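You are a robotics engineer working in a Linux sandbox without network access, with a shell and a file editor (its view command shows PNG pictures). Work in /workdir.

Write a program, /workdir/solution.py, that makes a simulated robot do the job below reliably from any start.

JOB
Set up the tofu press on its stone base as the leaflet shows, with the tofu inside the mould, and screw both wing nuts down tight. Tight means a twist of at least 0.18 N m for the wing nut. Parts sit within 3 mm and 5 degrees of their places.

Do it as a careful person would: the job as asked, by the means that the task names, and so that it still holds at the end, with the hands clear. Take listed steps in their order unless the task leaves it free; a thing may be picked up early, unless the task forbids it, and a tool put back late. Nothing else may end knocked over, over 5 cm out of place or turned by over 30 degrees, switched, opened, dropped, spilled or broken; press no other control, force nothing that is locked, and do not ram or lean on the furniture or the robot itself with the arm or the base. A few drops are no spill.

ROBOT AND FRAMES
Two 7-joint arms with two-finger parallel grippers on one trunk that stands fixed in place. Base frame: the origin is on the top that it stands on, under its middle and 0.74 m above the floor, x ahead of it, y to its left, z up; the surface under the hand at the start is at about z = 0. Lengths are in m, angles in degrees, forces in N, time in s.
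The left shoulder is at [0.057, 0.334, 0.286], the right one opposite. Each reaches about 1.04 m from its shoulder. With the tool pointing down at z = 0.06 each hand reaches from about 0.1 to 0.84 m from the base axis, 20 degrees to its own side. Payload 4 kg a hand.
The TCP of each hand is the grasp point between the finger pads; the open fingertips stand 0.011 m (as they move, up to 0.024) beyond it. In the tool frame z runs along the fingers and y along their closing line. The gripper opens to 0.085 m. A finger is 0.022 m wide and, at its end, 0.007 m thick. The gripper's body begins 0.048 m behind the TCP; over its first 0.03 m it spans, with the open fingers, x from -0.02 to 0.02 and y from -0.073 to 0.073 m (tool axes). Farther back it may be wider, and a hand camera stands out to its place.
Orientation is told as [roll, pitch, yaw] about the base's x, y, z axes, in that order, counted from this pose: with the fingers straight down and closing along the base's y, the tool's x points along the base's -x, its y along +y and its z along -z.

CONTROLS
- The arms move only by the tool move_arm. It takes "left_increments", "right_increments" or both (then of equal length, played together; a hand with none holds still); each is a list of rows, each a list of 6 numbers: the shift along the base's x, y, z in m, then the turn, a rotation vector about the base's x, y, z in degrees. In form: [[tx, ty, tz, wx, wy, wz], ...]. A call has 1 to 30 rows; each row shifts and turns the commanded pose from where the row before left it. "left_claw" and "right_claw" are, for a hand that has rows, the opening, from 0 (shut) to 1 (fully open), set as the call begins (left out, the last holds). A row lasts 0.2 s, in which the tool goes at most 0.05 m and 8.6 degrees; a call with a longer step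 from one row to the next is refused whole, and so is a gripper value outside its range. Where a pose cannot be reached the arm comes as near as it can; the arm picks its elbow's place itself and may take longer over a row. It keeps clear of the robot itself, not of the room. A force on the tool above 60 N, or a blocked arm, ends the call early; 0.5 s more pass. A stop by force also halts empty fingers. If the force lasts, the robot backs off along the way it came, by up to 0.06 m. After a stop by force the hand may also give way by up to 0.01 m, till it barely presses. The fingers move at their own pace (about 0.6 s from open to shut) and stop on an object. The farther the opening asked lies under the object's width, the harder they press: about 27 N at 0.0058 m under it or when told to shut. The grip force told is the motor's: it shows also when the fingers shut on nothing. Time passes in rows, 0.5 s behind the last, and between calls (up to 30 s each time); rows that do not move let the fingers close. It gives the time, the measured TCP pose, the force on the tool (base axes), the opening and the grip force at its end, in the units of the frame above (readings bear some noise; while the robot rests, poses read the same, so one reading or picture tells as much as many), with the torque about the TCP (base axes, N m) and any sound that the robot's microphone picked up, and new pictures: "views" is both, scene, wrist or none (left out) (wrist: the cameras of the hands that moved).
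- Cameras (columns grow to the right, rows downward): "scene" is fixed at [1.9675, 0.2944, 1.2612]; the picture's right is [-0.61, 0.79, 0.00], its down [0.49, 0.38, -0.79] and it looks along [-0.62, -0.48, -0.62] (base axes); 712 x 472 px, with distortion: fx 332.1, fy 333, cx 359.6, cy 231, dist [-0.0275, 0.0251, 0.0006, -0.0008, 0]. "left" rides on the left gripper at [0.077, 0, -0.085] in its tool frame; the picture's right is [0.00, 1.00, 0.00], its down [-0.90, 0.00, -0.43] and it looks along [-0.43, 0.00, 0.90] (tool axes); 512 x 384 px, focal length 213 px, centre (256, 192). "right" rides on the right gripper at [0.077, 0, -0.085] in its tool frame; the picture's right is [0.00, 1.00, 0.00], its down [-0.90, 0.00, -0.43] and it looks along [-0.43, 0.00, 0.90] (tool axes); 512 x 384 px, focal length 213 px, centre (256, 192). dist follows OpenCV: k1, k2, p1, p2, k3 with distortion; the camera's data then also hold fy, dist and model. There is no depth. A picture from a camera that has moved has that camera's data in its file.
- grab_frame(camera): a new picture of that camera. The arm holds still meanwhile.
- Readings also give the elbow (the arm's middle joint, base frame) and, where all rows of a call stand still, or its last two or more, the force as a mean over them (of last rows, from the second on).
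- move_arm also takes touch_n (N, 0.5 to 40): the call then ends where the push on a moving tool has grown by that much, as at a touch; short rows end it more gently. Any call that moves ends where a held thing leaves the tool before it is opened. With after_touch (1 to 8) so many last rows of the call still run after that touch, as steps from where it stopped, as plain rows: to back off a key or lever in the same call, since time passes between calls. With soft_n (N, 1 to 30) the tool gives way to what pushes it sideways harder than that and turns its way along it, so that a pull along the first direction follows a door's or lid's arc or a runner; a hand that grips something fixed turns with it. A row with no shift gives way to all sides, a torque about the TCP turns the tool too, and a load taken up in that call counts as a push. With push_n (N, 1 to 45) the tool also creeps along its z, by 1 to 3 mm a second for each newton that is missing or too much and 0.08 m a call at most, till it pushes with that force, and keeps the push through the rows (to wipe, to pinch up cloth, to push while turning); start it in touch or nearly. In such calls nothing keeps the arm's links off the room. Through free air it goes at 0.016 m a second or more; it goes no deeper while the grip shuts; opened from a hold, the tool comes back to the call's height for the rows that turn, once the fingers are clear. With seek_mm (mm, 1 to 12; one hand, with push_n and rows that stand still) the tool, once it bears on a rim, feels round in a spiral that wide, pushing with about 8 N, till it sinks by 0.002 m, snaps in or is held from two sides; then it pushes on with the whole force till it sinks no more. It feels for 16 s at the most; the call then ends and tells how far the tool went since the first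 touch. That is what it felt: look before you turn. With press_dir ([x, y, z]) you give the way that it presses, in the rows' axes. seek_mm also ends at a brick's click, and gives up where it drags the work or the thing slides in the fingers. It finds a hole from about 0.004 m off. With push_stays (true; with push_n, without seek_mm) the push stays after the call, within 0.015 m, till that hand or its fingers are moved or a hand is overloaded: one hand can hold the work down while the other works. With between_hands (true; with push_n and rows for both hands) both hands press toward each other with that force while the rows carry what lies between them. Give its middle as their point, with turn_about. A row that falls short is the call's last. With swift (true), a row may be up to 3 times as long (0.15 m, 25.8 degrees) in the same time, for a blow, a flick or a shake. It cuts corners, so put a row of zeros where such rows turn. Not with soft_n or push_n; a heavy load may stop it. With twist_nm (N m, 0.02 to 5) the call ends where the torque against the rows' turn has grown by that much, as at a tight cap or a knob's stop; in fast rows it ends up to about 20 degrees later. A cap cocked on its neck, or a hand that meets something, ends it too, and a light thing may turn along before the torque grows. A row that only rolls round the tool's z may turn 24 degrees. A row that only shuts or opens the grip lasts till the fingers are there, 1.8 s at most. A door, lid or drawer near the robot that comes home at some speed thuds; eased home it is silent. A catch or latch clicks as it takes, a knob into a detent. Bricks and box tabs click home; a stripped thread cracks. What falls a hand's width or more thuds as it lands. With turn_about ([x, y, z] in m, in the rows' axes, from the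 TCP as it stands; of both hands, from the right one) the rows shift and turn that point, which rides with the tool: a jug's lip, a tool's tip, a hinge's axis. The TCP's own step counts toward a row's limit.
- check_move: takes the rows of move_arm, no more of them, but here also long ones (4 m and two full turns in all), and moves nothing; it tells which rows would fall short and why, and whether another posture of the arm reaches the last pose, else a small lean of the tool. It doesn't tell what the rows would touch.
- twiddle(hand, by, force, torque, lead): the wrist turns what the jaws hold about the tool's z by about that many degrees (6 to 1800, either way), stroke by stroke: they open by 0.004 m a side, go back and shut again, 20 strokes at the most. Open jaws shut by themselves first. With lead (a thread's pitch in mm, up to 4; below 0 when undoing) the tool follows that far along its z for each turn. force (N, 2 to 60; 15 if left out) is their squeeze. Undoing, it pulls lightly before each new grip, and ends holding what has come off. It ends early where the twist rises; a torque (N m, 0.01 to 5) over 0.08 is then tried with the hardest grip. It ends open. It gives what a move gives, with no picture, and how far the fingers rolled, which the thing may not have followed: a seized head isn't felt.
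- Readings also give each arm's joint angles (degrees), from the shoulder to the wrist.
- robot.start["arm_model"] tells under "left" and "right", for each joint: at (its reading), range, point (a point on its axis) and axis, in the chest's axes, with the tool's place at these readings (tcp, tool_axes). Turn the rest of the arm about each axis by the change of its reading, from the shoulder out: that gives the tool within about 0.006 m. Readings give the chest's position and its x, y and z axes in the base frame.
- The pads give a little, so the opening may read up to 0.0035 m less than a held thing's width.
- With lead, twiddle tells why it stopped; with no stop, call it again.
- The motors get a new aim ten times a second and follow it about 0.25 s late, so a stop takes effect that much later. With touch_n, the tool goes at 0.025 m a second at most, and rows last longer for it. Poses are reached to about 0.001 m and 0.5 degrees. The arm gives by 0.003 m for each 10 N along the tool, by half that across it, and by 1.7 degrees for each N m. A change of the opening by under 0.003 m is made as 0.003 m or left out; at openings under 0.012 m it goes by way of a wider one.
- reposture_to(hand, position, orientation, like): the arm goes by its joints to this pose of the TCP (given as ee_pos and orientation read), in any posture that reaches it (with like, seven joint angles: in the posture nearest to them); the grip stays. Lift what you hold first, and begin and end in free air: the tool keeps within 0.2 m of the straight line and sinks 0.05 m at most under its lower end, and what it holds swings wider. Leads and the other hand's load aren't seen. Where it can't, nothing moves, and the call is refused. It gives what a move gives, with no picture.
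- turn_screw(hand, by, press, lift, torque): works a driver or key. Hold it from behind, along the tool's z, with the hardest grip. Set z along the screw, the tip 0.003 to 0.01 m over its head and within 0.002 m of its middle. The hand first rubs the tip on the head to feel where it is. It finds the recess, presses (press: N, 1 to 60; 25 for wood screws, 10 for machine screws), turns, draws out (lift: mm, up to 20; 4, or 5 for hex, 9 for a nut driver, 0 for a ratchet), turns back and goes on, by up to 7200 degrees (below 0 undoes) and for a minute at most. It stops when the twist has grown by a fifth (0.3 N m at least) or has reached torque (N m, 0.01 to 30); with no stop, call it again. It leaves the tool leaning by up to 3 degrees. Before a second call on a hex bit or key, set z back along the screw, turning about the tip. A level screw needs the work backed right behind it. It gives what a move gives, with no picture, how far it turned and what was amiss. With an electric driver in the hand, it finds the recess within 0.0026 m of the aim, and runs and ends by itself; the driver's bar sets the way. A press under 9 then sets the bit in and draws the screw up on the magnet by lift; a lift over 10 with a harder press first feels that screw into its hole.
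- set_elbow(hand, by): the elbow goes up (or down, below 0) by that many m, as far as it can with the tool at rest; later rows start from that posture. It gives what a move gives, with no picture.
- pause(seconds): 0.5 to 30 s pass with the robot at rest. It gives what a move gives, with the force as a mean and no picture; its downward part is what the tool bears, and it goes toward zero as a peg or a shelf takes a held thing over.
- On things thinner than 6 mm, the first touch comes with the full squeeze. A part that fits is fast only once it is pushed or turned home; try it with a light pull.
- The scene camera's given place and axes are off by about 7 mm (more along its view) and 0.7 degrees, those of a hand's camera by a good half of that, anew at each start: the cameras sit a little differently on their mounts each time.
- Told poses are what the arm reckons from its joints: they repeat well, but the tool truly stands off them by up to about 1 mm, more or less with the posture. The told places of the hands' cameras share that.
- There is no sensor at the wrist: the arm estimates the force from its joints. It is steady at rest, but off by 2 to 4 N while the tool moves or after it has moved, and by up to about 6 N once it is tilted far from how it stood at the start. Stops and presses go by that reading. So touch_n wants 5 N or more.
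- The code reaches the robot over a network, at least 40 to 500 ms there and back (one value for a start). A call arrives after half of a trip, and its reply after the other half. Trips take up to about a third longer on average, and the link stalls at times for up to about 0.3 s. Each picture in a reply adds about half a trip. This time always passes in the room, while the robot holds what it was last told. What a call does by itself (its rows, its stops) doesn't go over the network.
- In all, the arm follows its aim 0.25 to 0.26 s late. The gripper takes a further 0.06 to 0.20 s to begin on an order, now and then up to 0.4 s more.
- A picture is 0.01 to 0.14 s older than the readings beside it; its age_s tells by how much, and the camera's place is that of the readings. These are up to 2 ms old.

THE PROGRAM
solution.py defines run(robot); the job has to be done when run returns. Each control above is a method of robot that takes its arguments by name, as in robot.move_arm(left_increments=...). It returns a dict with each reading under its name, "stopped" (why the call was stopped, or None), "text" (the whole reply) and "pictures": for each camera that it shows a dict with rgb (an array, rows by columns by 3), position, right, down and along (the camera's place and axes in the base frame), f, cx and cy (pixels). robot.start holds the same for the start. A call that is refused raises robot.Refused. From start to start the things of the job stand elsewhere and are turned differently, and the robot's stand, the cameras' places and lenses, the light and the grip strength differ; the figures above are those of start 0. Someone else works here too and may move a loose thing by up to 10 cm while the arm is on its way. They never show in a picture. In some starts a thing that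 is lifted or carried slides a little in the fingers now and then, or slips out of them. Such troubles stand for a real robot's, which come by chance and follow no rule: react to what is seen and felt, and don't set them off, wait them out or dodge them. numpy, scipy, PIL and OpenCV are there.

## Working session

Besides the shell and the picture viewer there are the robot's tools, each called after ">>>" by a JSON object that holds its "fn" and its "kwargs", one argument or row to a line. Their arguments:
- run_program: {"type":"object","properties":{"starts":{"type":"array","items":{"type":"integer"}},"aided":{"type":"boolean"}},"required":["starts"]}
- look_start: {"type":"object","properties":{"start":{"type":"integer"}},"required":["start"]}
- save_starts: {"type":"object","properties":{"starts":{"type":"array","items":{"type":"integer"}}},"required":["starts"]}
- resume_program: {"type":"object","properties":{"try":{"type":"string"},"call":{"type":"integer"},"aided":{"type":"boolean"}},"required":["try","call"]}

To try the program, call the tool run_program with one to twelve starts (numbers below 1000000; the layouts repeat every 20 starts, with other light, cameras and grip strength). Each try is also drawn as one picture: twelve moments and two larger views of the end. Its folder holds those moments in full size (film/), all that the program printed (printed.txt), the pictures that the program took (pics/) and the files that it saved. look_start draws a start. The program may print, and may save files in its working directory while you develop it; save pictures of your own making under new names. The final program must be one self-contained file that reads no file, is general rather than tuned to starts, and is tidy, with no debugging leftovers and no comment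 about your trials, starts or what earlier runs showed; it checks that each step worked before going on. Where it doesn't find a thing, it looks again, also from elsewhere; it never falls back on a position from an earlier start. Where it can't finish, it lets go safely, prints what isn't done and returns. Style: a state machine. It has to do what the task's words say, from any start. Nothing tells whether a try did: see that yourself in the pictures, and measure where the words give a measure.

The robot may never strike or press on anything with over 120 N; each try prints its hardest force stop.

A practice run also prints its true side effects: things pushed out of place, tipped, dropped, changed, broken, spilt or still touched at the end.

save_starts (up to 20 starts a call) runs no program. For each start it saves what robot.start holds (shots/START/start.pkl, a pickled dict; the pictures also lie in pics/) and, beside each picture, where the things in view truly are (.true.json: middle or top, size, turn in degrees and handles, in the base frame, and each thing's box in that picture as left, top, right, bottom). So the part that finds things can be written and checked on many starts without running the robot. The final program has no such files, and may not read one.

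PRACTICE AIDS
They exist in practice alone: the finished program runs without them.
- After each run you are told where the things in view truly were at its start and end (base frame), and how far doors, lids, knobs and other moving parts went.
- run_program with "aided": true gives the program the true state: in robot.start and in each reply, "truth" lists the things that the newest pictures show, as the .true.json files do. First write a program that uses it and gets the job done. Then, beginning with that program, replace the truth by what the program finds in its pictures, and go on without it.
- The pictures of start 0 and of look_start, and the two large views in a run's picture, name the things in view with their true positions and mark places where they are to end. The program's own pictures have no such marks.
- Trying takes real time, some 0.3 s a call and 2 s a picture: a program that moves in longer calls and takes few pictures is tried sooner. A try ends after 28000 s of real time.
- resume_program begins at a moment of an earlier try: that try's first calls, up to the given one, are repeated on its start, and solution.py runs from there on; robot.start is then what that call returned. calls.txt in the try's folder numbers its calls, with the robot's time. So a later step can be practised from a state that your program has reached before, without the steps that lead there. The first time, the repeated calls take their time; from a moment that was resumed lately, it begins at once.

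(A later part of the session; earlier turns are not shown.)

>>> {"fn": "run_program", "kwargs": {
  "starts": [0,1,2,3,4,5,6,8,9,10,11,12],
  "aided": true
}}

```text
start 0: the program ran to its end; ended at 631 s after 419 calls; force stops 0; side effects: none; picture: runs/030_start0/film.png
truly, at the start (base frame, m): stone press base middle [0.471, 0.059, 0.076], turned -20.0 degrees; drain board middle [0.558, -0.219, 0.019], turned 88.0 degrees; block of tofu middle [0.444, -0.264, 0.023], turned 88.0 degrees; pressing board middle [0.363, -0.261, 0.024], turned 88.0 degrees; round pressure block middle [0.446, -0.144, 0.023], turned 88.0 degrees; press crossbar middle [0.474, 0.45, 0.02], turned -180.0 degrees; long mould board middle [0.489, 0.33, 0.035], turned 90.0 degrees; short mould board middle [0.589, 0.33, 0.035], turned 90.0 degrees; long mould board middle [0.439, 0.33, 0.035], turned 90.0 degrees; short mould board middle [0.539, 0.33, 0.035], turned 90.0 degrees; wing nut middle [0.378, -0.115, 0.014], turned 25.0 degrees; wing nut middle [0.342, 0.364, 0.014], turned -170.0 degrees; tofu press leaflet middle [0.184, -0.015, 0.133], turned 93.0 degrees; mould board tray middle [0.474, 0.365, 0.009], turned 90.0 degrees; tofu tray middle [0.478, -0.216, 0.007], turned 88.0 degrees
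truly, at the end (base frame, m): stone press base middle [0.471, 0.059, 0.076], turned -20.0 degrees; drain board middle [0.471, 0.059, 0.036], turned -20.0 degrees; block of tofu middle [0.472, 0.058, 0.056], turned -20.0 degrees; pressing board middle [0.363, -0.261, 0.024], turned 88.0 degrees; round pressure block middle [0.446, -0.144, 0.023], turned 88.0 degrees; press crossbar middle [0.474, 0.45, 0.02], turned -180.0 degrees; long mould board middle [0.458, 0.027, 0.06], turned 160.0 degrees; short mould board middle [0.589, 0.331, 0.035], turned 90.0 degrees; long mould board middle [0.482, 0.09, 0.06], turned 160.0 degrees; short mould board middle [0.66, 0.16, 0.03], turned 70.0 degrees; wing nut middle [0.342, 0.364, 0.014], turned -170.0 degrees; mould board tray middle [0.474, 0.365, 0.009], turned 90.0 degrees; patchwork cloth middle [0.27, 0.633, 0.024], its own corners [[0.267, 0.645, 0.006], [0.3, 0.749, 0.006], [0.241, 0.596, 0.031], [0.301, 0.58, 0.014]], 15% lying open; flat bamboo basket middle [0.295, 0.645, 0.018], turned 90.0 degrees; tofu tray middle [0.478, -0.216, 0.007], turned 88.0 degrees
307 short board: the right hand finds no place to watch from
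310 short board: the right hand finds no place to watch from
333 short board: the right hand finds no place to watch from
336 short board: the right hand finds no place to watch from
359 short board: the right hand finds no place to watch from
362 short board: the right hand finds no place to watch from
385 short board: the right hand finds no place to watch from
388 short board: the right hand finds no place to watch from
411 short board: the right hand finds no place to watch from
419 Not done: short board, short board, pressing board, block, crossbar, wing nut, wing nut.

start 1: the program ran to its end; ended at 574 s after 409 calls; force stops 0; side effects: none; picture: runs/030_start1/film.png
truly, at the start (base frame, m): stone press base middle [0.501, 0.011, 0.076], turned 166.0 degrees; drain board middle [0.622, -0.268, 0.019], turned 93.0 degrees; block of tofu middle [0.512, -0.323, 0.023], turned 93.0 degrees; pressing board middle [0.432, -0.327, 0.024], turned 93.0 degrees; round pressure block middle [0.317, -0.356, 0.018], turned 29.0 degrees; press crossbar middle [0.525, 0.4, 0.02], turned -180.0 degrees; long mould board middle [0.54, 0.28, 0.035], turned 90.0 degrees; short mould board middle [0.64, 0.28, 0.035], turned 90.0 degrees; long mould board middle [0.49, 0.28, 0.035], turned 90.0 degrees; short mould board middle [0.59, 0.28, 0.035], turned 90.0 degrees; wing nut middle [0.413, -0.171, 0.014], turned 108.0 degrees; wing nut middle [0.442, 0.32, 0.014], turned 24.0 degrees; tofu press leaflet middle [0.233, 0.017, 0.133], turned 91.0 degrees; mould board tray middle [0.525, 0.315, 0.009], turned 90.0 degrees; tofu tray middle [0.542, -0.272, 0.007], turned 93.0 degrees
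truly, at the end (base frame, m): stone press base middle [0.501, 0.011, 0.076], turned 166.0 degrees; drain board middle [0.501, 0.011, 0.036], turned 167.0 degrees; block of tofu middle [0.502, 0.011, 0.056], turned 167.0 degrees; pressing board middle [0.432, -0.327, 0.024], turned 93.0 degrees; round pressure block middle [0.317, -0.356, 0.018], turned 29.0 degrees; press crossbar middle [0.525, 0.4, 0.02], turned 180.0 degrees; long mould board middle [0.509, 0.044, 0.06], turned 166.0 degrees; short mould board middle [0.42, 0.139, 0.03], turned 166.0 degrees; long mould board middle [0.493, -0.022, 0.06], turned 167.0 degrees; short mould board middle [0.59, 0.28, 0.035], turned 90.0 degrees; wing nut middle [0.413, -0.171, 0.014], turned 108.0 degrees; wing nut middle [0.439, 0.319, 0.014], turned 23.0 degrees; patchwork cloth middle [0.321, 0.583, 0.024], its own corners [[0.318, 0.595, 0.006], [0.35, 0.699, 0.006], [0.291, 0.546, 0.031], [0.352, 0.53, 0.014]], 15% lying open; flat bamboo basket middle [0.345, 0.595, 0.018], turned 90.0 degrees; mould board tray middle [0.525, 0.315, 0.009], turned 90.0 degrees; tofu tray middle [0.542, -0.272, 0.007], turned 93.0 degrees
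297 short board: the right hand finds no place to watch from
300 short board: the right hand finds no place to watch from
323 short board: the right hand finds no place to watch from
326 short board: the right hand finds no place to watch from
349 short board: the right hand finds no place to watch from
352 short board: the right hand finds no place to watch from
375 short board: the right hand finds no place to watch from
378 short board: the right hand finds no place to watch from
401 short board: the right hand finds no place to watch from
409 Not done: short board, short board, pressing board, block, crossbar, wing nut, wing nut.

start 2: the program ran to its end; ended at 578 s after 414 calls; force stops 0; side effects: none; picture: runs/030_start2/film.png
truly, at the start (base frame, m): stone press base middle [0.501, 0.053, 0.076], turned 171.0 degrees; drain board middle [0.579, -0.257, 0.019], turned 91.0 degrees; block of tofu middle [0.468, -0.31, 0.023], turned 91.0 degrees; pressing board middle [0.287, -0.287, 0.019], turned 132.0 degrees; round pressure block middle [0.479, -0.182, 0.023], turned 123.0 degrees; press crossbar middle [0.475, 0.45, 0.02], turned -180.0 degrees; long mould board middle [0.49, 0.33, 0.035], turned 90.0 degrees; short mould board middle [0.59, 0.33, 0.035], turned 90.0 degrees; long mould board middle [0.44, 0.33, 0.035], turned 90.0 degrees; short mould board middle [0.54, 0.33, 0.035], turned 90.0 degrees; wing nut middle [0.354, -0.16, 0.014], turned 177.0 degrees; wing nut middle [0.403, 0.335, 0.014], turned 67.0 degrees; mould board tray middle [0.475, 0.365, 0.009], turned 90.0 degrees; tofu tray middle [0.499, -0.259, 0.007], turned 91.0 degrees; tofu press leaflet middle [0.186, 0.041, 0.133], turned 91.0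 degrees
truly, at the end (base frame, m): stone press base middle [0.501, 0.053, 0.076], turned 171.0 degrees; drain board middle [0.5, 0.052, 0.036], turned -9.0 degrees; block of tofu middle [0.5, 0.052, 0.056], turned -9.0 degrees; pressing board middle [0.287, -0.287, 0.019], turned 132.0 degrees; round pressure block middle [0.479, -0.182, 0.023], turned 123.0 degrees; press crossbar middle [0.475, 0.45, 0.02], turned -180.0 degrees; long mould board middle [0.494, 0.018, 0.06], turned 171.0 degrees; short mould board middle [0.59, 0.33, 0.035], turned 90.0 degrees; long mould board middle [0.505, 0.085, 0.06], turned 171.0 degrees; short mould board middle [0.359, 0.16, 0.03], turned 66.0 degrees; wing nut middle [0.354, -0.16, 0.014], turned 177.0 degrees; wing nut middle [0.404, 0.338, 0.014], turned 67.0 degrees; mould board tray middle [0.475, 0.365, 0.009], turned 90.0 degrees; patchwork cloth middle [0.271, 0.633, 0.024], its own corners [[0.268, 0.645, 0.006], [0.3, 0.749, 0.006], [0.241, 0.596, 0.031], [0.302, 0.58, 0.014]], 15% lying open; flat bamboo basket middle [0.295, 0.645, 0.018], turned 90.0 degrees; tofu tray middle [0.499, -0.259, 0.007], turned 91.0 degrees
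302 short board: the right hand finds no place to watch from
305 short board: the right hand finds no place to watch from
328 short board: the right hand finds no place to watch from
331 short board: the right hand finds no place to watch from
354 short board: the right hand finds no place to watch from
357 short board: the right hand finds no place to watch from
380 short board: the right hand finds no place to watch from
383 short board: the right hand finds no place to watch from
406 short board: the right hand finds no place to watch from
414 Not done: short board, short board, pressing board, block, crossbar, wing nut, wing nut.

start 3: the program ran to its end; ended at 1670 s after 1081 calls; force stops 0; side effects: none; picture: runs/030_start3/film.png
truly, at the start (base frame, m): stone press base middle [0.524, 0.03, 0.076], turned 96.0 degrees; drain board middle [0.606, -0.285, 0.019], turned 87.0 degrees; block of tofu middle [0.491, -0.329, 0.023], turned 87.0 degrees; pressing board middle [0.411, -0.325, 0.024], turned 87.0 degrees; round pressure block middle [0.502, -0.188, 0.023], turned -48.0 degrees; press crossbar middle [0.525, 0.4, 0.02], turned -180.0 degrees; long mould board middle [0.54, 0.28, 0.035], turned 90.0 degrees; short mould board middle [0.64, 0.28, 0.035], turned 90.0 degrees; long mould board middle [0.49, 0.28, 0.035], turned 90.0 degrees; short mould board middle [0.59, 0.28, 0.035], turned 90.0 degrees; wing nut middle [0.427, -0.223, 0.014], turned -101.0 degrees; wing nut middle [0.416, 0.238, 0.014], turned 10.0 degrees; mould board tray middle [0.525, 0.315, 0.009], turned 90.0 degrees; tofu press leaflet middle [0.24, 0.02, 0.133], turned 90.0 degrees; tofu tray middle [0.526, -0.281, 0.007], turned 87.0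 degrees
truly, at the end (base frame, m): stone press base middle [0.525, 0.003, 0.076], turned 96.0 degrees; drain board middle [0.525, 0.004, 0.036], turned 96.0 degrees; pressing board middle [0.526, 0.003, 0.093], turned 96.0 degrees; round pressure block middle [0.526, 0.004, 0.102], turned -72.0 degrees; press crossbar middle [0.525, 0.004, 0.128], turned 96.0 degrees; long mould board middle [0.491, 0.002, 0.06], turned 96.0 degrees; short mould board middle [0.519, 0.06, 0.06], turned -174.0 degrees; long mould board middle [0.559, 0.009, 0.06], turned 96.0 degrees; short mould board middle [0.531, -0.05, 0.06], turned -174.0 degrees; wing nut middle [0.52, 0.22, 0.014], turned 136.0 degrees; wing nut middle [0.536, -0.1, 0.146], turned -56.0 degrees; patchwork cloth middle [0.321, 0.583, 0.024], its own corners [[0.318, 0.595, 0.006], [0.35, 0.699, 0.006], [0.291, 0.546, 0.031], [0.352, 0.53, 0.014]], 15% lying open; flat bamboo basket middle [0.345, 0.595, 0.018], turned 90.0 degrees; mould board tray middle [0.525, 0.315, 0.009], turned 90.0 degrees; tofu tray middle [0.526, -0.281, 0.007], turned 87.0 degrees
296 short board: the left hand did not reach its goal (stopped in row 10 (left hand): the held thing left the tool; the commanded pose is now the measured one)
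344 short board: the press is no longer where it was seen
669 crossbar: it does not go home
920 wing nut: the right hand did not reach its goal (out of reach)
937 wing nut: the right hand did not reach its goal (out of reach)
940 wing nut: the right hand did not reach its goal (stopped in row 4 (right hand): the held thing left the tool; the commanded pose is now the measured one)
966 wing nut: the right hand did not reach its goal (out of reach)
968 wing nut: it slipped out of the fingers
994 wing nut: the right hand did not reach its goal (out of reach)
997 wing nut: the right hand did not reach its goal (stopped in row 4 (right hand): the held thing left the tool; the commanded pose is now the measured one)
1071 wing nut: it does not stay on the stud
1079 wing nut: it is not where it was seen
1081 Not done: wing nut, wing nut.

start 4: the program ran to its end; ended at 597 s after 419 calls; force stops 0; side effects: none; picture: runs/030_start4/film.png
truly, at the start (base frame, m): stone press base middle [0.513, -0.023, 0.076], turned 168.0 degrees; drain board middle [0.57, -0.319, 0.019], turned 92.0 degrees; block of tofu middle [0.459, -0.372, 0.023], turned 92.0 degrees; pressing board middle [0.378, -0.374, 0.024], turned 92.0 degrees; round pressure block middle [0.453, -0.252, 0.023], turned 92.0 degrees; press crossbar middle [0.475, 0.35, 0.02], turned -180.0 degrees; long mould board middle [0.49, 0.23, 0.035], turned 90.0 degrees; short mould board middle [0.59, 0.23, 0.035], turned 90.0 degrees; long mould board middle [0.44, 0.23, 0.035], turned 90.0 degrees; short mould board middle [0.54, 0.23, 0.035], turned 90.0 degrees; wing nut middle [0.258, -0.3, 0.009], turned -87.0 degrees; wing nut middle [0.34, 0.16, 0.014], turned 29.0 degrees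; tofu tray middle [0.49, -0.321, 0.007], turned 92.0 degrees; mould board tray middle [0.475, 0.265, 0.009], turned 90.0 degrees; tofu press leaflet middle [0.184, 0.001, 0.133], turned 93.0 degrees
truly, at the end (base frame, m): stone press base middle [0.513, -0.023, 0.076], turned 168.0 degrees; drain board middle [0.512, -0.022, 0.036], turned 168.0 degrees; block of tofu middle [0.512, -0.022, 0.056], turned 168.0 degrees; pressing board middle [0.378, -0.374, 0.024], turned 92.0 degrees; round pressure block middle [0.453, -0.252, 0.023], turned 92.0 degrees; press crossbar middle [0.475, 0.35, 0.02], turned -180.0 degrees; long mould board middle [0.505, -0.056, 0.06], turned 168.0 degrees; short mould board middle [0.59, 0.23, 0.035], turned 90.0 degrees; long mould board middle [0.519, 0.011, 0.06], turned 168.0 degrees; short mould board middle [0.379, 0.242, 0.035], turned 108.0 degrees; wing nut middle [0.258, -0.3, 0.009], turned -87.0 degrees; wing nut middle [0.34, 0.16, 0.014], turned 29.0 degrees; patchwork cloth middle [0.27, 0.533, 0.024], its own corners [[0.267, 0.545, 0.006], [0.3, 0.649, 0.006], [0.241, 0.496, 0.031], [0.302, 0.48, 0.014]], 15% lying open; flat bamboo basket middle [0.295, 0.545, 0.018], turned 90.0 degrees; tofu tray middle [0.49, -0.321, 0.007], turned 92.0 degrees; mould board tray middle [0.475, 0.265, 0.009], turned 90.0 degrees
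307 short board: the right hand finds no place to watch from
310 short board: the right hand finds no place to watch from
333 short board: the right hand finds no place to watch from
336 short board: the right hand finds no place to watch from
359 short board: the right hand finds no place to watch from
362 short board: the right hand finds no place to watch from
385 short board: the right hand finds no place to watch from
388 short board: the right hand finds no place to watch from
411 short board: the right hand finds no place to watch from
419 Not done: short board, short board, pressing board, block, crossbar, wing nut, wing nut.

start 5: the program ran to its end; ended at 829 s after 506 calls; force stops 0; side effects: none; picture: runs/030_start5/film.png
truly, at the start (base frame, m): stone press base middle [0.512, 0.013, 0.076], turned -166.0 degrees; drain board middle [0.603, -0.258, 0.019], turned 102.0 degrees; block of tofu middle [0.504, -0.331, 0.023], turned 102.0 degrees; pressing board middle [0.296, -0.265, 0.019], turned -168.0 degrees; round pressure block middle [0.476, -0.214, 0.023], turned 102.0 degrees; press crossbar middle [0.525, 0.4, 0.02], turned -180.0 degrees; long mould board middle [0.54, 0.28, 0.035], turned 90.0 degrees; short mould board middle [0.64, 0.28, 0.035], turned 90.0 degrees; long mould board middle [0.49, 0.28, 0.035], turned 90.0 degrees; short mould board middle [0.59, 0.28, 0.035], turned 90.0 degrees; wing nut middle [0.407, -0.197, 0.014], turned 117.0 degrees; wing nut middle [0.298, 0.286, 0.009], turned 40.0 degrees; tofu press leaflet middle [0.24, 0.02, 0.133], turned 90.0 degrees; mould board tray middle [0.525, 0.315, 0.009], turned 90.0 degrees; tofu tray middle [0.525, -0.275, 0.007], turned 102.0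 degrees
truly, at the end (base frame, m): stone press base middle [0.512, 0.013, 0.076], turned -166.0 degrees; drain board middle [0.512, 0.012, 0.036], turned -166.0 degrees; block of tofu middle [0.512, 0.012, 0.056], turned -167.0 degrees; pressing board middle [0.296, -0.265, 0.019], turned -168.0 degrees; round pressure block middle [0.476, -0.214, 0.023], turned 102.0 degrees; press crossbar middle [0.525, 0.4, 0.02], turned 180.0 degrees; long mould board middle [0.504, 0.045, 0.06], turned -166.0 degrees; short mould board middle [0.566, 0.025, 0.06], turned 104.0 degrees; long mould board middle [0.521, -0.021, 0.06], turned -166.0 degrees; short mould board middle [0.421, 0.141, 0.03], turned -165.0 degrees; wing nut middle [0.407, -0.197, 0.014], turned 117.0 degrees; wing nut middle [0.298, 0.286, 0.009], turned 40.0 degrees; patchwork cloth middle [0.321, 0.583, 0.024], its own corners [[0.318, 0.595, 0.006], [0.35, 0.699, 0.006], [0.291, 0.546, 0.031], [0.352, 0.53, 0.014]], 15% lying open; flat bamboo basket middle [0.345, 0.595, 0.018], turned 90.0 degrees; mould board tray middle [0.525, 0.315, 0.009], turned 90.0 degrees; tofu tray middle [0.525, -0.275, 0.007], turned 102.0 degrees
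227 long board: the left hand did not reach its goal (stopped in row 6 (left hand): the held thing left the tool; the commanded pose is now the measured one)
394 short board: the right hand finds no place to watch from
397 short board: the right hand finds no place to watch from
420 short board: the right hand finds no place to watch from
423 short board: the right hand finds no place to watch from
446 short board: the right hand finds no place to watch from
449 short board: the right hand finds no place to watch from
472 short board: the right hand finds no place to watch from
475 short board: the right hand finds no place to watch from
498 short board: the right hand finds no place to watch from
506 Not done: short board, pressing board, block, crossbar, wing nut, wing nut.

start 6: the program ran to its end; ended at 1122 s after 870 calls; force stops 0; side effects: none; picture: runs/030_start6/film.png
truly, at the start (base frame, m): stone press base middle [0.468, -0.024, 0.076], turned -92.0 degrees; drain board middle [0.57, -0.316, 0.019], turned 95.0 degrees; block of tofu middle [0.462, -0.375, 0.023], turned 95.0 degrees; pressing board middle [0.381, -0.381, 0.024], turned 95.0 degrees; round pressure block middle [0.467, -0.262, 0.023], turned 90.0 degrees; press crossbar middle [0.547, 0.369, 0.02], turned -175.0 degrees; long mould board middle [0.49, 0.23, 0.035], turned 90.0 degrees; short mould board middle [0.59, 0.23, 0.035], turned 90.0 degrees; long mould board middle [0.44, 0.23, 0.035], turned 90.0 degrees; short mould board middle [0.54, 0.23, 0.035], turned 90.0 degrees; wing nut middle [0.346, -0.295, 0.014], turned 165.0 degrees; wing nut middle [0.383, 0.167, 0.014], turned -29.0 degrees; mould board tray middle [0.475, 0.265, 0.009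], turned 90.0 degrees; tofu tray middle [0.49, -0.323, 0.007], turned 95.0 degrees; tofu press leaflet middle [0.199, -0.037, 0.133], turned 89.0 degrees
truly, at the end (base frame, m): stone press base middle [0.468, -0.024, 0.076], turned -92.0 degrees; drain board middle [0.467, -0.024, 0.036], turned 88.0 degrees; pressing board middle [0.464, -0.023, 0.093], turned 88.0 degrees; round pressure block middle [0.467, -0.262, 0.023], turned 90.0 degrees; press crossbar middle [0.547, 0.369, 0.02], turned -175.0 degrees; long mould board middle [0.501, -0.025, 0.06], turned 88.0 degrees; short mould board middle [0.465, -0.078, 0.06], turned 178.0 degrees; long mould board middle [0.432, -0.022, 0.06], turned 88.0 degrees; short mould board middle [0.468, 0.032, 0.06], turned 178.0 degrees; wing nut middle [0.346, -0.295, 0.014], turned 165.0 degrees; wing nut middle [0.386, 0.166, 0.014], turned -29.0 degrees; patchwork cloth middle [0.27, 0.533, 0.024], its own corners [[0.267, 0.545, 0.006], [0.3, 0.649, 0.006], [0.241, 0.496, 0.031], [0.302, 0.48, 0.014]], 15% lying open; flat bamboo basket middle [0.295, 0.545, 0.018], turned 90.0 degrees; tofu tray middle [0.49, -0.323, 0.007], turned 95.0 degrees; mould board tray middle [0.475, 0.265, 0.009], turned 90.0 degrees
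507 pressing board: it does not sit in its place
559 pressing board: it does not sit in its place
605 pressing board: it does not sit in its place
654 pressing board: it does not sit in its place
703 pressing board: it does not sit in its place
709 pressing board: it is not where it was seen
776 pressing board: it does not sit in its place
822 pressing board: it does not sit in its place
868 pressing board: it does not sit in its place
870 Not done: pressing board, block, crossbar, wing nut, wing nut.

start 8: the program ran to its end; ended at 1762 s after 940 calls; force stops 0; side effects: none; picture: runs/030_start8/film.png
truly, at the start (base frame, m): stone press base middle [0.523, -0.083, 0.076], turned -176.0 degrees; drain board middle [0.617, -0.351, 0.019], turned 88.0 degrees; block of tofu middle [0.503, -0.397, 0.023], turned 88.0 degrees; pressing board middle [0.422, -0.394, 0.024], turned 88.0 degrees; round pressure block middle [0.513, -0.252, 0.023], turned -131.0 degrees; press crossbar middle [0.525, 0.3, 0.02], turned -180.0 degrees; long mould board middle [0.54, 0.18, 0.035], turned 90.0 degrees; short mould board middle [0.64, 0.18, 0.035], turned 90.0 degrees; long mould board middle [0.49, 0.18, 0.035], turned 90.0 degrees; short mould board middle [0.59, 0.18, 0.035], turned 90.0 degrees; wing nut middle [0.335, -0.337, 0.009], turned -59.0 degrees; wing nut middle [0.396, 0.146, 0.014], turned 176.0 degrees; tofu tray middle [0.537, -0.348, 0.007], turned 88.0 degrees; mould board tray middle [0.525, 0.215, 0.009], turned 90.0 degrees; tofu press leaflet middle [0.241, -0.071, 0.133], turned 89.0 degrees; patchwork cloth middle [0.321, 0.483, 0.024], its own corners [[0.318, 0.495, 0.006], [0.35, 0.599, 0.006], [0.291, 0.446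, 0.031], [0.352, 0.43, 0.014]], 15% lying open
truly, at the end (base frame, m): stone press base middle [0.523, -0.083, 0.076], turned -176.0 degrees; drain board middle [0.523, -0.083, 0.036], turned 4.0 degrees; pressing board middle [0.523, -0.083, 0.093], turned 4.0 degrees; round pressure block middle [0.523, -0.083, 0.102], turned -135.0 degrees; press crossbar middle [0.523, -0.083, 0.128], turned -176.0 degrees; long mould board middle [0.521, -0.049, 0.06], turned -176.0 degrees; short mould board middle [0.469, -0.087, 0.06], turned 94.0 degrees; long mould board middle [0.526, -0.117, 0.06], turned -176.0 degrees; short mould board middle [0.578, -0.08, 0.06], turned 94.0 degrees; wing nut middle [0.545, -0.35, 0.013], turned 31.0 degrees; wing nut middle [0.419, -0.089, 0.146], turned 133.0 degrees; patchwork cloth middle [0.321, 0.483, 0.024], its own corners [[0.318, 0.495, 0.006], [0.35, 0.599, 0.006], [0.291, 0.446, 0.031], [0.352, 0.43, 0.014]], 15% lying open; flat bamboo basket middle [0.345, 0.495, 0.018], turned 90.0 degrees; tofu tray middle [0.537, -0.348, 0.007], turned 88.0 degrees; mould board tray middle [0.525, 0.215, 0.009], turned 90.0 degrees
860 wing nut: it is not where it was seen
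887 wing nut: it is not where it was seen
902 wing nut: no grip is free
908 wing nut: no grip is free
914 wing nut: no grip is free
920 wing nut: no grip is free
926 wing nut: no grip is free
932 wing nut: no grip is free
938 wing nut: no grip is free
940 Not done: wing nut.

start 9: the program ran to its end; ended at 1911 s after 1005 calls; force stops 0; side effects: none; picture: runs/030_start9/film.png
truly, at the start (base frame, m): stone press base middle [0.522, 0.015, 0.076], turned -62.0 degrees; drain board middle [0.574, -0.282, 0.019], turned 91.0 degrees; block of tofu middle [0.463, -0.335, 0.023], turned 91.0 degrees; pressing board middle [0.376, -0.216, 0.024], turned -92.0 degrees; round pressure block middle [0.477, -0.214, 0.023], turned -2.0 degrees; press crossbar middle [0.45, 0.406, 0.02], turned -180.0 degrees; long mould board middle [0.49, 0.28, 0.035], turned 90.0 degrees; short mould board middle [0.59, 0.28, 0.035], turned 90.0 degrees; long mould board middle [0.44, 0.28, 0.035], turned 90.0 degrees; short mould board middle [0.54, 0.28, 0.035], turned 90.0 degrees; wing nut middle [0.272, -0.292, 0.009], turned 71.0 degrees; wing nut middle [0.34, 0.326, 0.014], turned 10.0 degrees; mould board tray middle [0.475, 0.315, 0.009], turned 90.0 degrees; tofu press leaflet middle [0.189, 0.013, 0.133], turned 88.0 degrees; tofu tray middle [0.494, -0.284, 0.007], turned 91.0 degrees
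truly, at the end (base frame, m): stone press base middle [0.522, 0.015, 0.076], turned -62.0 degrees; drain board middle [0.522, 0.015, 0.036], turned 118.0 degrees; pressing board middle [0.522, 0.015, 0.093], turned -62.0 degrees; round pressure block middle [0.523, 0.015, 0.102], turned 6.0 degrees; press crossbar middle [0.522, 0.015, 0.127], turned 118.0 degrees; long mould board middle [0.552, 0.03, 0.06], turned 118.0 degrees; short mould board middle [0.548, -0.034, 0.06], turned 28.0 degrees; long mould board middle [0.492, -0.001, 0.06], turned 118.0 degrees; short mould board middle [0.496, 0.064, 0.06], turned 28.0 degrees; wing nut middle [0.473, 0.107, 0.146], turned 34.0 degrees; wing nut middle [0.571, -0.077, 0.146], turned -49.0 degrees; patchwork cloth middle [0.271, 0.583, 0.024], its own corners [[0.268, 0.595, 0.006], [0.3, 0.699, 0.006], [0.241, 0.546, 0.031], [0.302, 0.53, 0.014]], 15% lying open; mould board tray middle [0.475, 0.315, 0.009], turned 90.0 degrees; flat bamboo basket middle [0.295, 0.595, 0.018], turned 90.0 degrees; tofu tray middle [0.494, -0.284, 0.007], turned 91.0 degrees
125 tofu: it slipped out of the fingers
1005 The press is set up and both nuts are tight.

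start 10: the program ran to its end; ended at 1559 s after 903 calls; force stops 0; side effects: none; picture: runs/030_start10/film.png
truly, at the start (base frame, m): stone press base middle [0.536, 0.008, 0.076], turned 2.0 degrees; drain board middle [0.609, -0.268, 0.019], turned 89.0 degrees; block of tofu middle [0.496, -0.317, 0.023], turned 89.0 degrees; pressing board middle [0.415, -0.316, 0.024], turned 89.0 degrees; round pressure block middle [0.511, -0.168, 0.023], turned -144.0 degrees; press crossbar middle [0.603, 0.413, 0.02], turned -11.0 degrees; long mould board middle [0.54, 0.28, 0.035], turned 90.0 degrees; short mould board middle [0.64, 0.28, 0.035], turned 90.0 degrees; long mould board middle [0.49, 0.28, 0.035], turned 90.0 degrees; short mould board middle [0.59, 0.28, 0.035], turned 90.0 degrees; wing nut middle [0.301, -0.316, 0.009], turned 174.0 degrees; wing nut middle [0.438, 0.355, 0.014], turned 26.0 degrees; tofu tray middle [0.529, -0.267, 0.007], turned 89.0 degrees; tofu press leaflet middle [0.242, 0.043, 0.133], turned 89.0 degrees; mould board tray middle [0.525, 0.315, 0.009], turned 90.0 degrees
truly, at the end (base frame, m): stone press base middle [0.536, 0.008, 0.076], turned 2.0 degrees; drain board middle [0.537, 0.008, 0.036], turned 2.0 degrees; pressing board middle [0.536, 0.007, 0.093], turned 2.0 degrees; round pressure block middle [0.537, 0.007, 0.102], turned -147.0 degrees; press crossbar middle [0.537, 0.007, 0.127], turned 2.0 degrees; long mould board middle [0.536, 0.041, 0.06], turned -178.0 degrees; short mould board middle [0.592, 0.009, 0.06], turned 92.0 degrees; long mould board middle [0.539, -0.027, 0.06], turned -178.0 degrees; short mould board middle [0.483, 0.005, 0.06], turned 92.0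 degrees; wing nut middle [0.64, 0.012, 0.146], turned 136.0 degrees; wing nut middle [0.432, 0.004, 0.146], turned -51.0 degrees; patchwork cloth middle [0.32, 0.583, 0.024], its own corners [[0.317, 0.595, 0.006], [0.35, 0.699, 0.006], [0.291, 0.547, 0.031], [0.352, 0.53, 0.014]], 15% lying open; flat bamboo basket middle [0.345, 0.595, 0.018], turned 90.0 degrees; mould board tray middle [0.526, 0.318, 0.009], turned 90.0 degrees; tofu tray middle [0.529, -0.267, 0.007], turned 89.0 degrees
735 wing nut: the left arm finds no way to its goal
903 The press is set up and both nuts are tight.

start 11: the program ran to its end; ended at 1817 s after 1046 calls; force stops 0; side effects: none; picture: runs/030_start11/film.png
truly, at the start (base frame, m): stone press base middle [0.501, 0.067, 0.076], turned -145.0 degrees; drain board middle [0.584, -0.218, 0.019], turned 90.0 degrees; block of tofu middle [0.472, -0.268, 0.023], turned 90.0 degrees; pressing board middle [0.391, -0.268, 0.024], turned 90.0 degrees; round pressure block middle [0.49, -0.175, 0.023], turned 2.0 degrees; press crossbar middle [0.475, 0.45, 0.02], turned -180.0 degrees; long mould board middle [0.49, 0.33, 0.035], turned 90.0 degrees; short mould board middle [0.59, 0.33, 0.035], turned 90.0 degrees; long mould board middle [0.44, 0.33, 0.035], turned 90.0 degrees; short mould board middle [0.54, 0.33, 0.035], turned 90.0 degrees; wing nut middle [0.361, -0.146, 0.014], turned -175.0 degrees; wing nut middle [0.342, 0.308, 0.014], turned -135.0 degrees; tofu press leaflet middle [0.189, -0.041, 0.133], turned 93.0 degrees; mould board tray middle [0.475, 0.365, 0.009], turned 90.0 degrees; tofu tray middle [0.504, -0.218, 0.007], turned 90.0 degrees
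truly, at the end (base frame, m): stone press base middle [0.501, 0.067, 0.076], turned -146.0 degrees; drain board middle [0.5, 0.066, 0.036], turned 34.0 degrees; pressing board middle [0.499, 0.066, 0.093], turned 35.0 degrees; round pressure block middle [0.499, 0.066, 0.102], turned 33.0 degrees; press crossbar middle [0.5, 0.066, 0.127], turned -146.0 degrees; long mould board middle [0.519, 0.038, 0.06], turned 34.0 degrees; short mould board middle [0.545, 0.097, 0.06], turned 124.0 degrees; long mould board middle [0.48, 0.094, 0.06], turned 34.0 degrees; short mould board middle [0.454, 0.035, 0.06], turned 124.0 degrees; wing nut middle [0.587, 0.126, 0.146], turned 111.0 degrees; wing nut middle [0.415, 0.008, 0.146], turned -151.0 degrees; mould board tray middle [0.475, 0.365, 0.009], turned 90.0 degrees; patchwork cloth middle [0.271, 0.633, 0.024], its own corners [[0.268, 0.645, 0.006], [0.3, 0.749, 0.006], [0.241, 0.596, 0.031], [0.302, 0.58, 0.014]], 15% lying open; flat bamboo basket middle [0.295, 0.645, 0.018], turned 90.0 degrees; tofu tray middle [0.504, -0.218, 0.007], turned 90.0 degrees
786 wing nut: it does not sit in its place
850 wing nut: the press is no longer where it was seen
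871 wing nut: the press is no longer where it was seen
1046 The press is set up and both nuts are tight.

start 12: the program ran to its end; ended at 1938 s after 952 calls; force stops 0; side effects: none; picture: runs/030_start12/film.png
truly, at the start (base frame, m): stone press base middle [0.58, -0.03, 0.076], turned 38.0 degrees; drain board middle [0.61, -0.321, 0.019], turned 92.0 degrees; block of tofu middle [0.499, -0.374, 0.023], turned 92.0 degrees; pressing board middle [0.409, -0.346, 0.024], turned -94.0 degrees; round pressure block middle [0.493, -0.254, 0.023], turned 92.0 degrees; press crossbar middle [0.525, 0.35, 0.02], turned -180.0 degrees; long mould board middle [0.54, 0.23, 0.035], turned 90.0 degrees; short mould board middle [0.64, 0.23, 0.035], turned 90.0 degrees; long mould board middle [0.49, 0.23, 0.035], turned 90.0 degrees; short mould board middle [0.59, 0.23, 0.035], turned 90.0 degrees; wing nut middle [0.325, -0.33, 0.009], turned 67.0 degrees; wing nut middle [0.32, 0.262, 0.009], turned 139.0 degrees; tofu tray middle [0.53, -0.323, 0.007], turned 92.0 degrees; mould board tray middle [0.525, 0.265, 0.009], turned 90.0 degrees; tofu press leaflet middle [0.24, -0.03, 0.133], turned 90.0 degrees
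truly, at the end (base frame, m): stone press base middle [0.58, -0.03, 0.076], turned 38.0 degrees; drain board middle [0.58, -0.03, 0.036], turned 37.0 degrees; pressing board middle [0.58, -0.031, 0.093], turned -143.0 degrees; round pressure block middle [0.58, -0.031, 0.102], turned 69.0 degrees; press crossbar middle [0.581, -0.03, 0.127], turned -142.0 degrees; long mould board middle [0.56, -0.004, 0.06], turned -143.0 degrees; short mould board middle [0.624, 0.002, 0.06], turned 128.0 degrees; long mould board middle [0.601, -0.058, 0.06], turned -143.0 degrees; short mould board middle [0.536, -0.064, 0.06], turned 128.0 degrees; wing nut middle [0.663, 0.033, 0.146], turned 18.0 degrees; wing nut middle [0.498, -0.093, 0.146], turned 79.0 degrees; patchwork cloth middle [0.32, 0.533, 0.024], its own corners [[0.317, 0.545, 0.006], [0.35, 0.649, 0.006], [0.291, 0.497, 0.031], [0.352, 0.48, 0.014]], 15% lying open; flat bamboo basket middle [0.345, 0.545, 0.018], turned 90.0 degrees; tofu tray middle [0.53, -0.323, 0.007], turned 92.0 degrees; mould board tray middle [0.525, 0.265, 0.009], turned 90.0 degrees
952 The press is set up and both nuts are tight.
```

```bash
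cd /workdir && ./s 030 110 0 | grep == ; ./n 030_start0 296 312 "$(cat X)|watch" | cut -c1-150 | head -30
```

```text
== 030_start0 4 insp, 0 chk, 0 unt, 0 rise, 4 slid, 0 nudge, blocked:  1 fin
== 030_start1 4 insp, 0 chk, 0 unt, 0 rise, 0 slid, 0 nudge, blocked:  1 fin
== 030_start2 4 insp, 0 chk, 0 unt, 0 rise, 0 slid, 0 nudge, blocked:  1 fin
== 030_start3 9 insp, 3 chk, 1 unt, 2 rise, 6 slid, 0 nudge, blocked: cross:7 cross:7 cross:9 cross:14 cross:19 cross:20  1 fin
== 030_start4 4 insp, 0 chk, 0 unt, 0 rise, 0 slid, 0 nudge, blocked:  1 fin
== 030_start5 5 insp, 0 chk, 0 unt, 0 rise, 1 slid, 0 nudge, blocked:  1 fin
== 030_start6 14 insp, 0 chk, 0 unt, 0 rise, 19 slid, 0 nudge, blocked:  1 fin
== 030_start8 10 insp, 0 chk, 1 unt, 1 rise, 1 slid, 9 nudge, blocked:  1 fin
== 030_start9 11 insp, 4 chk, 0 unt, 1 rise, 1 slid, 0 nudge, blocked:  1 fin
== 030_start10 11 insp, 9 chk, 1 unt, 2 rise, 1 slid, 0 nudge, blocked:  1 fin
== 030_start11 12 insp, 2 chk, 2 unt, 2 rise, 11 slid, 0 nudge, blocked:  1 fin
== 030_start12 11 insp, 2 chk, 2 unt, 2 rise, 3 slid, 0 nudge, blocked: cross:8  1 fin
 296 examine 0.75 [538.14 331.28 35.07] [-0. 0.02 1.] T[1 -1 0]/0
 296 plan [('left', 'fit', 5, 58, [417, 78, 28])]
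 303 pick 0.94 [-0.3 0.01 0.96] 9.90 26.80 [-1.2 2.3 0.7] T[0 0 0]/0
 307 start_over short board
 310 start_over short board
```

```bash
cd /workdir && cat dev/t5.py dev/show.py; ./n 030_start6 455 560 "$(cat X)" | cut -c1-170
```

```text
# planner feasibility for the nuts over the layouts (truth poses)
exec(open('/workdir/dev/lib.py').read())
import json
class R:
    def __init__(s,st): s.start=st
for s in (0,1,3,5,10,13):
    T=json.load(open(f'/workdir/shots/{s}/pics/000_scene.true.json'))['things']
    job=Job(R(pickle.load(open(f'/workdir/shots/{s}/start.pkl','rb')))); b=job.bench
    for a in job.arms: a.pose=pose((0.40, 0.46 * a.side, 0.30), hand_rotation(90 * a.side))
    nuts=[]
    for t in T:
        k=NAMES.get(t['name']); c=np.array(t['centre'])
        if k=='base': b.press.insert(0,Thing(k,flat_pose(*c[:2],0,t['yaw'])))
        if k in('tray','leaflet'): b.furnishings.append(Thing(k,flat_pose(*c[:2],0,t['yaw'])))
        if k in STANDS: b.keep_out+=[Thing(st,flat_pose(*c[:2],.005,t['yaw'])@pose(x*MM*X)) for st,x in STANDS[k]]
        if k=='wing nut': nuts.append(t)
    b.press+=[Thing('crossbar',b.base.pose@pose(.121*Z))]+[Thing('long board',b.base.pose@pose((0,y,.03))) for y in(-.034,.034)]
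    for t in nuts:
        c=np.array(t['centre']); out=[]
        for flip in (0,180):
            rest=np.eye(3) if t['tilt']==0 else LYING@turn(Z,18 if t['foot_top_z'][0]<0 else 0)
            nut=Thing('wing nut',resting('wing nut',turn(Z,t['yaw']+flip)@rest,c,b.ground(c))); b.loose=[nut]
            near=job.arms[int(c[1]>0)]; t0=time.time()
            for pl in (near.fit_alone,near.partner.fit_alone,near.fit_with_partner,near.partner.fit_with_partner):
                m=pl(nut)
                if m: break
            out.append('%s %.1fs'%([(x.arm.name[0],x.grip.cost,round(x.arm.slack(x.goal@x.grip.hand)),np.int32(x.goal[:3,3]*100).tolist(),round(x.arm.slack(m[0].goal@x.grip.hand)),np.int32((m[0].goal@x.grip.hand)[:3,2]*10).tolist()) for x in m or []],time.time()-t0))
        print(s,c[:2],*out)
# usage: show.py run call [call...] -> overlay of the recorded things on pictures (or plain picture)
exec(open('/workdir/dev/lib.py').read())
import os
run=sys.argv[1]; run=run if os.path.isdir(run) else sorted(glob.glob(f'/workdir/runs/{run}*'))[-1]
P,R=pickle.load(open(run+'/log.pkl','rb')); R={r['n']:r for r in R}
def view(n):
    h,p,t,s=P[n]; a=FakeArm(h); a.opening=min(85,s[h+'_grip_width']*1000); a.outline_margin=1.5*MM; a.grey=np.ones(3); v=View(p,a); v.rgb=p['rgb']; v.truth=t; v.state=s; things=[]
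    ms=[r['mount'] for r in R.values() if r['hand']==h]
    if ms: a.mount=ms[-1]
    if n in R:
        a.mount=R[n]['mount']; v.error=R[n]['error']; things=[Thing(k,T) for k,T in R[n]['things'] if k!='hand']
    return v,things
if __name__=='__main__' and len(sys.argv)>2:
    ims=[]; sc=float(os.environ.get('S',2)); crop=os.environ.get('C')
    for a in sys.argv[2:]:
        plain=a.endswith('p'); n=int(a.rstrip('p')); n=min(P,key=lambda k:abs(k-n))
        v,things=view(n); im=draw(v,[] if plain else things,scale=sc,crop=False)
        if crop:
            x0,y0,x1,y1=[int(int(c)*sc) for c in crop.split(',')]; im=im[y0:y1,x0:x1].copy()
        cv2.putText(im,str(n),(5,20),0,0.7,(0,0,255),2); ims.append(im)
    cv2.imwrite('/workdir/v/s.png',tile(ims,2100))
 459 INSPECT short board 0.87 [0.04 -0.38 0.07] [-0.12 -0.04 0.22] T[-2 0 1]/0
 467 examine 0.80 [380.98 -382.44 23.29] [-0. 0.01 1.] T[0 1 1]/0
 467 plan [('right', 'fit', 0, 63, [469, -23, 72])]
 474 pick 0.93 [0.65 -0.14 0.79] 16.00 39.50 [1.2 -0.8 0.8] T[0 1 1]/0
 480 spot [487 117 177] [-0.23 -0.86 -0.46] 1.92
 482 slides [0.43 0.53 0.55 0.41]
 482 watch [0.79 0.37 0.68 0.48] chg [-0.6 -0.7 -0.3 0. -1.1 0.1] err [0.7 -0. 39.5 1.4 0.1 -0.5] F 0 T[1 0 1]/0
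 485 slides [0.61 0.55 0.71 0.36]
 485 watch [0.68 0.78 0.64 0.41] chg [4.2 0.1 -0. 0.1 1.5 0.3] err [-0.2 -4. 22.3 -1.5 -0.2 -0.4] F 0 T[-3 1 1]/2
 488 watch [0.47 0.79 0.66 0.43] chg [-0.1 0. -0.1 0. -0.2 0.] err [0.3 -1.9 20.4 -0.5 -0.2 0.] F -1 T[-3 0 1]/1
 491 watch [0.48 0.81 0.65 0.44] chg [-0.1 0. -0.1 0. -0.1 0.1] err [-0.2 -0.4 18.6 0.1 0.1 0.] F -1 T[-3 1 0]/0
 494 watch [0.68 0.82 0.71 0.43] chg [0.3 -0.1 0.1 -0.4 0.7 -0.] err [-0.2 -0.7 13.5 -0.4 0.3 -0.] F 0 T[-3 1 1]/0
 497 slides [0.47 0.42 0.49 0.37]
 497 watch [0.75 0.45 0.74 0.41] chg [-2.4 -0.1 -0.2 -0.2 -0.1 -0.2] err [0.1 1.5 -1. 0.1 0.3 0.2] F 1 T[-1 0 1]/0
 507 INSPECT pressing board 0.79 [0.09 2.9 -0.04] [0.45 0.45 0.22] T[1 0 1]/0
 507 PRINT pressing board: it does not sit in its place
 513 examine 0.77 [464.17 -23.65 92.09] [-0.01 0.01 1.] T[1 1 1]/0
 513 plan [('right', 'fit', 0, 63, [466, -23, 73])]
 520 pick 0.86 [0.21 0.22 -0.12] 16.00 39.70 [-0.6 -0.1 -0.5] T[1 0 1]/0
 526 spot [485 116 178] [-0.23 -0.86 -0.46] 2.03
 528 slides [0.47 0.49 0.35 0.41]
 528 watch [0.7 0.36 0.63 0.43] chg [-0.1 -0.6 -0.2 0.1 -0.7 -0.1] err [0.1 0.2 40.2 0.7 -0. 0.2] F 0 T[1 0 0]/1
 531 watch [0.75 0.35 0.67 0.42] chg [-0.4 0. -0.3 -0.1 -1.3 0.] err [-0.1 0.9 22.9 1.1 0.2 0.1] F 0 T[0 0 0]/1
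 534 slides [0.6 0.7 0.55 0.38]
 534 watch [0.67 0.77 0.7 0.42] chg [3.9 0. 0.2 0.1 1.6 0.1] err [-0.1 -4. 21.7 -1.5 -0.1 0.1] F 0 T[-3 1 0]/2
 537 watch [0.48 0.77 0.69 0.42] chg [0.2 -0. 0.1 -0.1 0.6 -0.1] err [0.7 -1.9 19.3 -1.3 -0.2 0.2] F 0 T[-3 1 1]/1
 540 watch [0.48 0.72 0.73 0.42] chg [0.1 -0. -0. -0.3 0.1 -0.2] err [-1. -0.5 17.3 -0.4 0.5 -0.] F 0 T[-2 0 1]/1
 543 watch [0.48 0.64 0.7 0.41] chg [-0. -0. 0. -0.1 -0. -0.1] err [0.1 -0.5 17.4 0.1 0.4 -0.] F 0 T[-3 0 1]/0
 546 watch [0.69 0.76 0.7 0.42] chg [0.3 -0. 0.2 -0.1 0.8 -0.] err [0.1 -0.6 13.5 -0.4 0.4 0.1] F 0 T[-3 0 1]/0
 549 slides [0.57 0.58 0.28 0.32]
 549 watch [0.72 0.43 0.71 0.47] chg [-1.7 0.1 -0.2 -0. 0.6 0.1] err [0.3 1. -0.8 -0.9 -0.1 0.1] F 2 T[-1 0 1]/0
 559 INSPECT pressing board 0.84 [-0.08 2.49 -0.29] [0.23 0.49 0.24] T[1 1 1]/0
 559 PRINT pressing board: it does not sit in its place
```

```bash
cd /workdir && S=2.6 C=100,60,420,330 python dev/show.py 030_start6 481 482 484 485 485p
```

```text
(no output)
```

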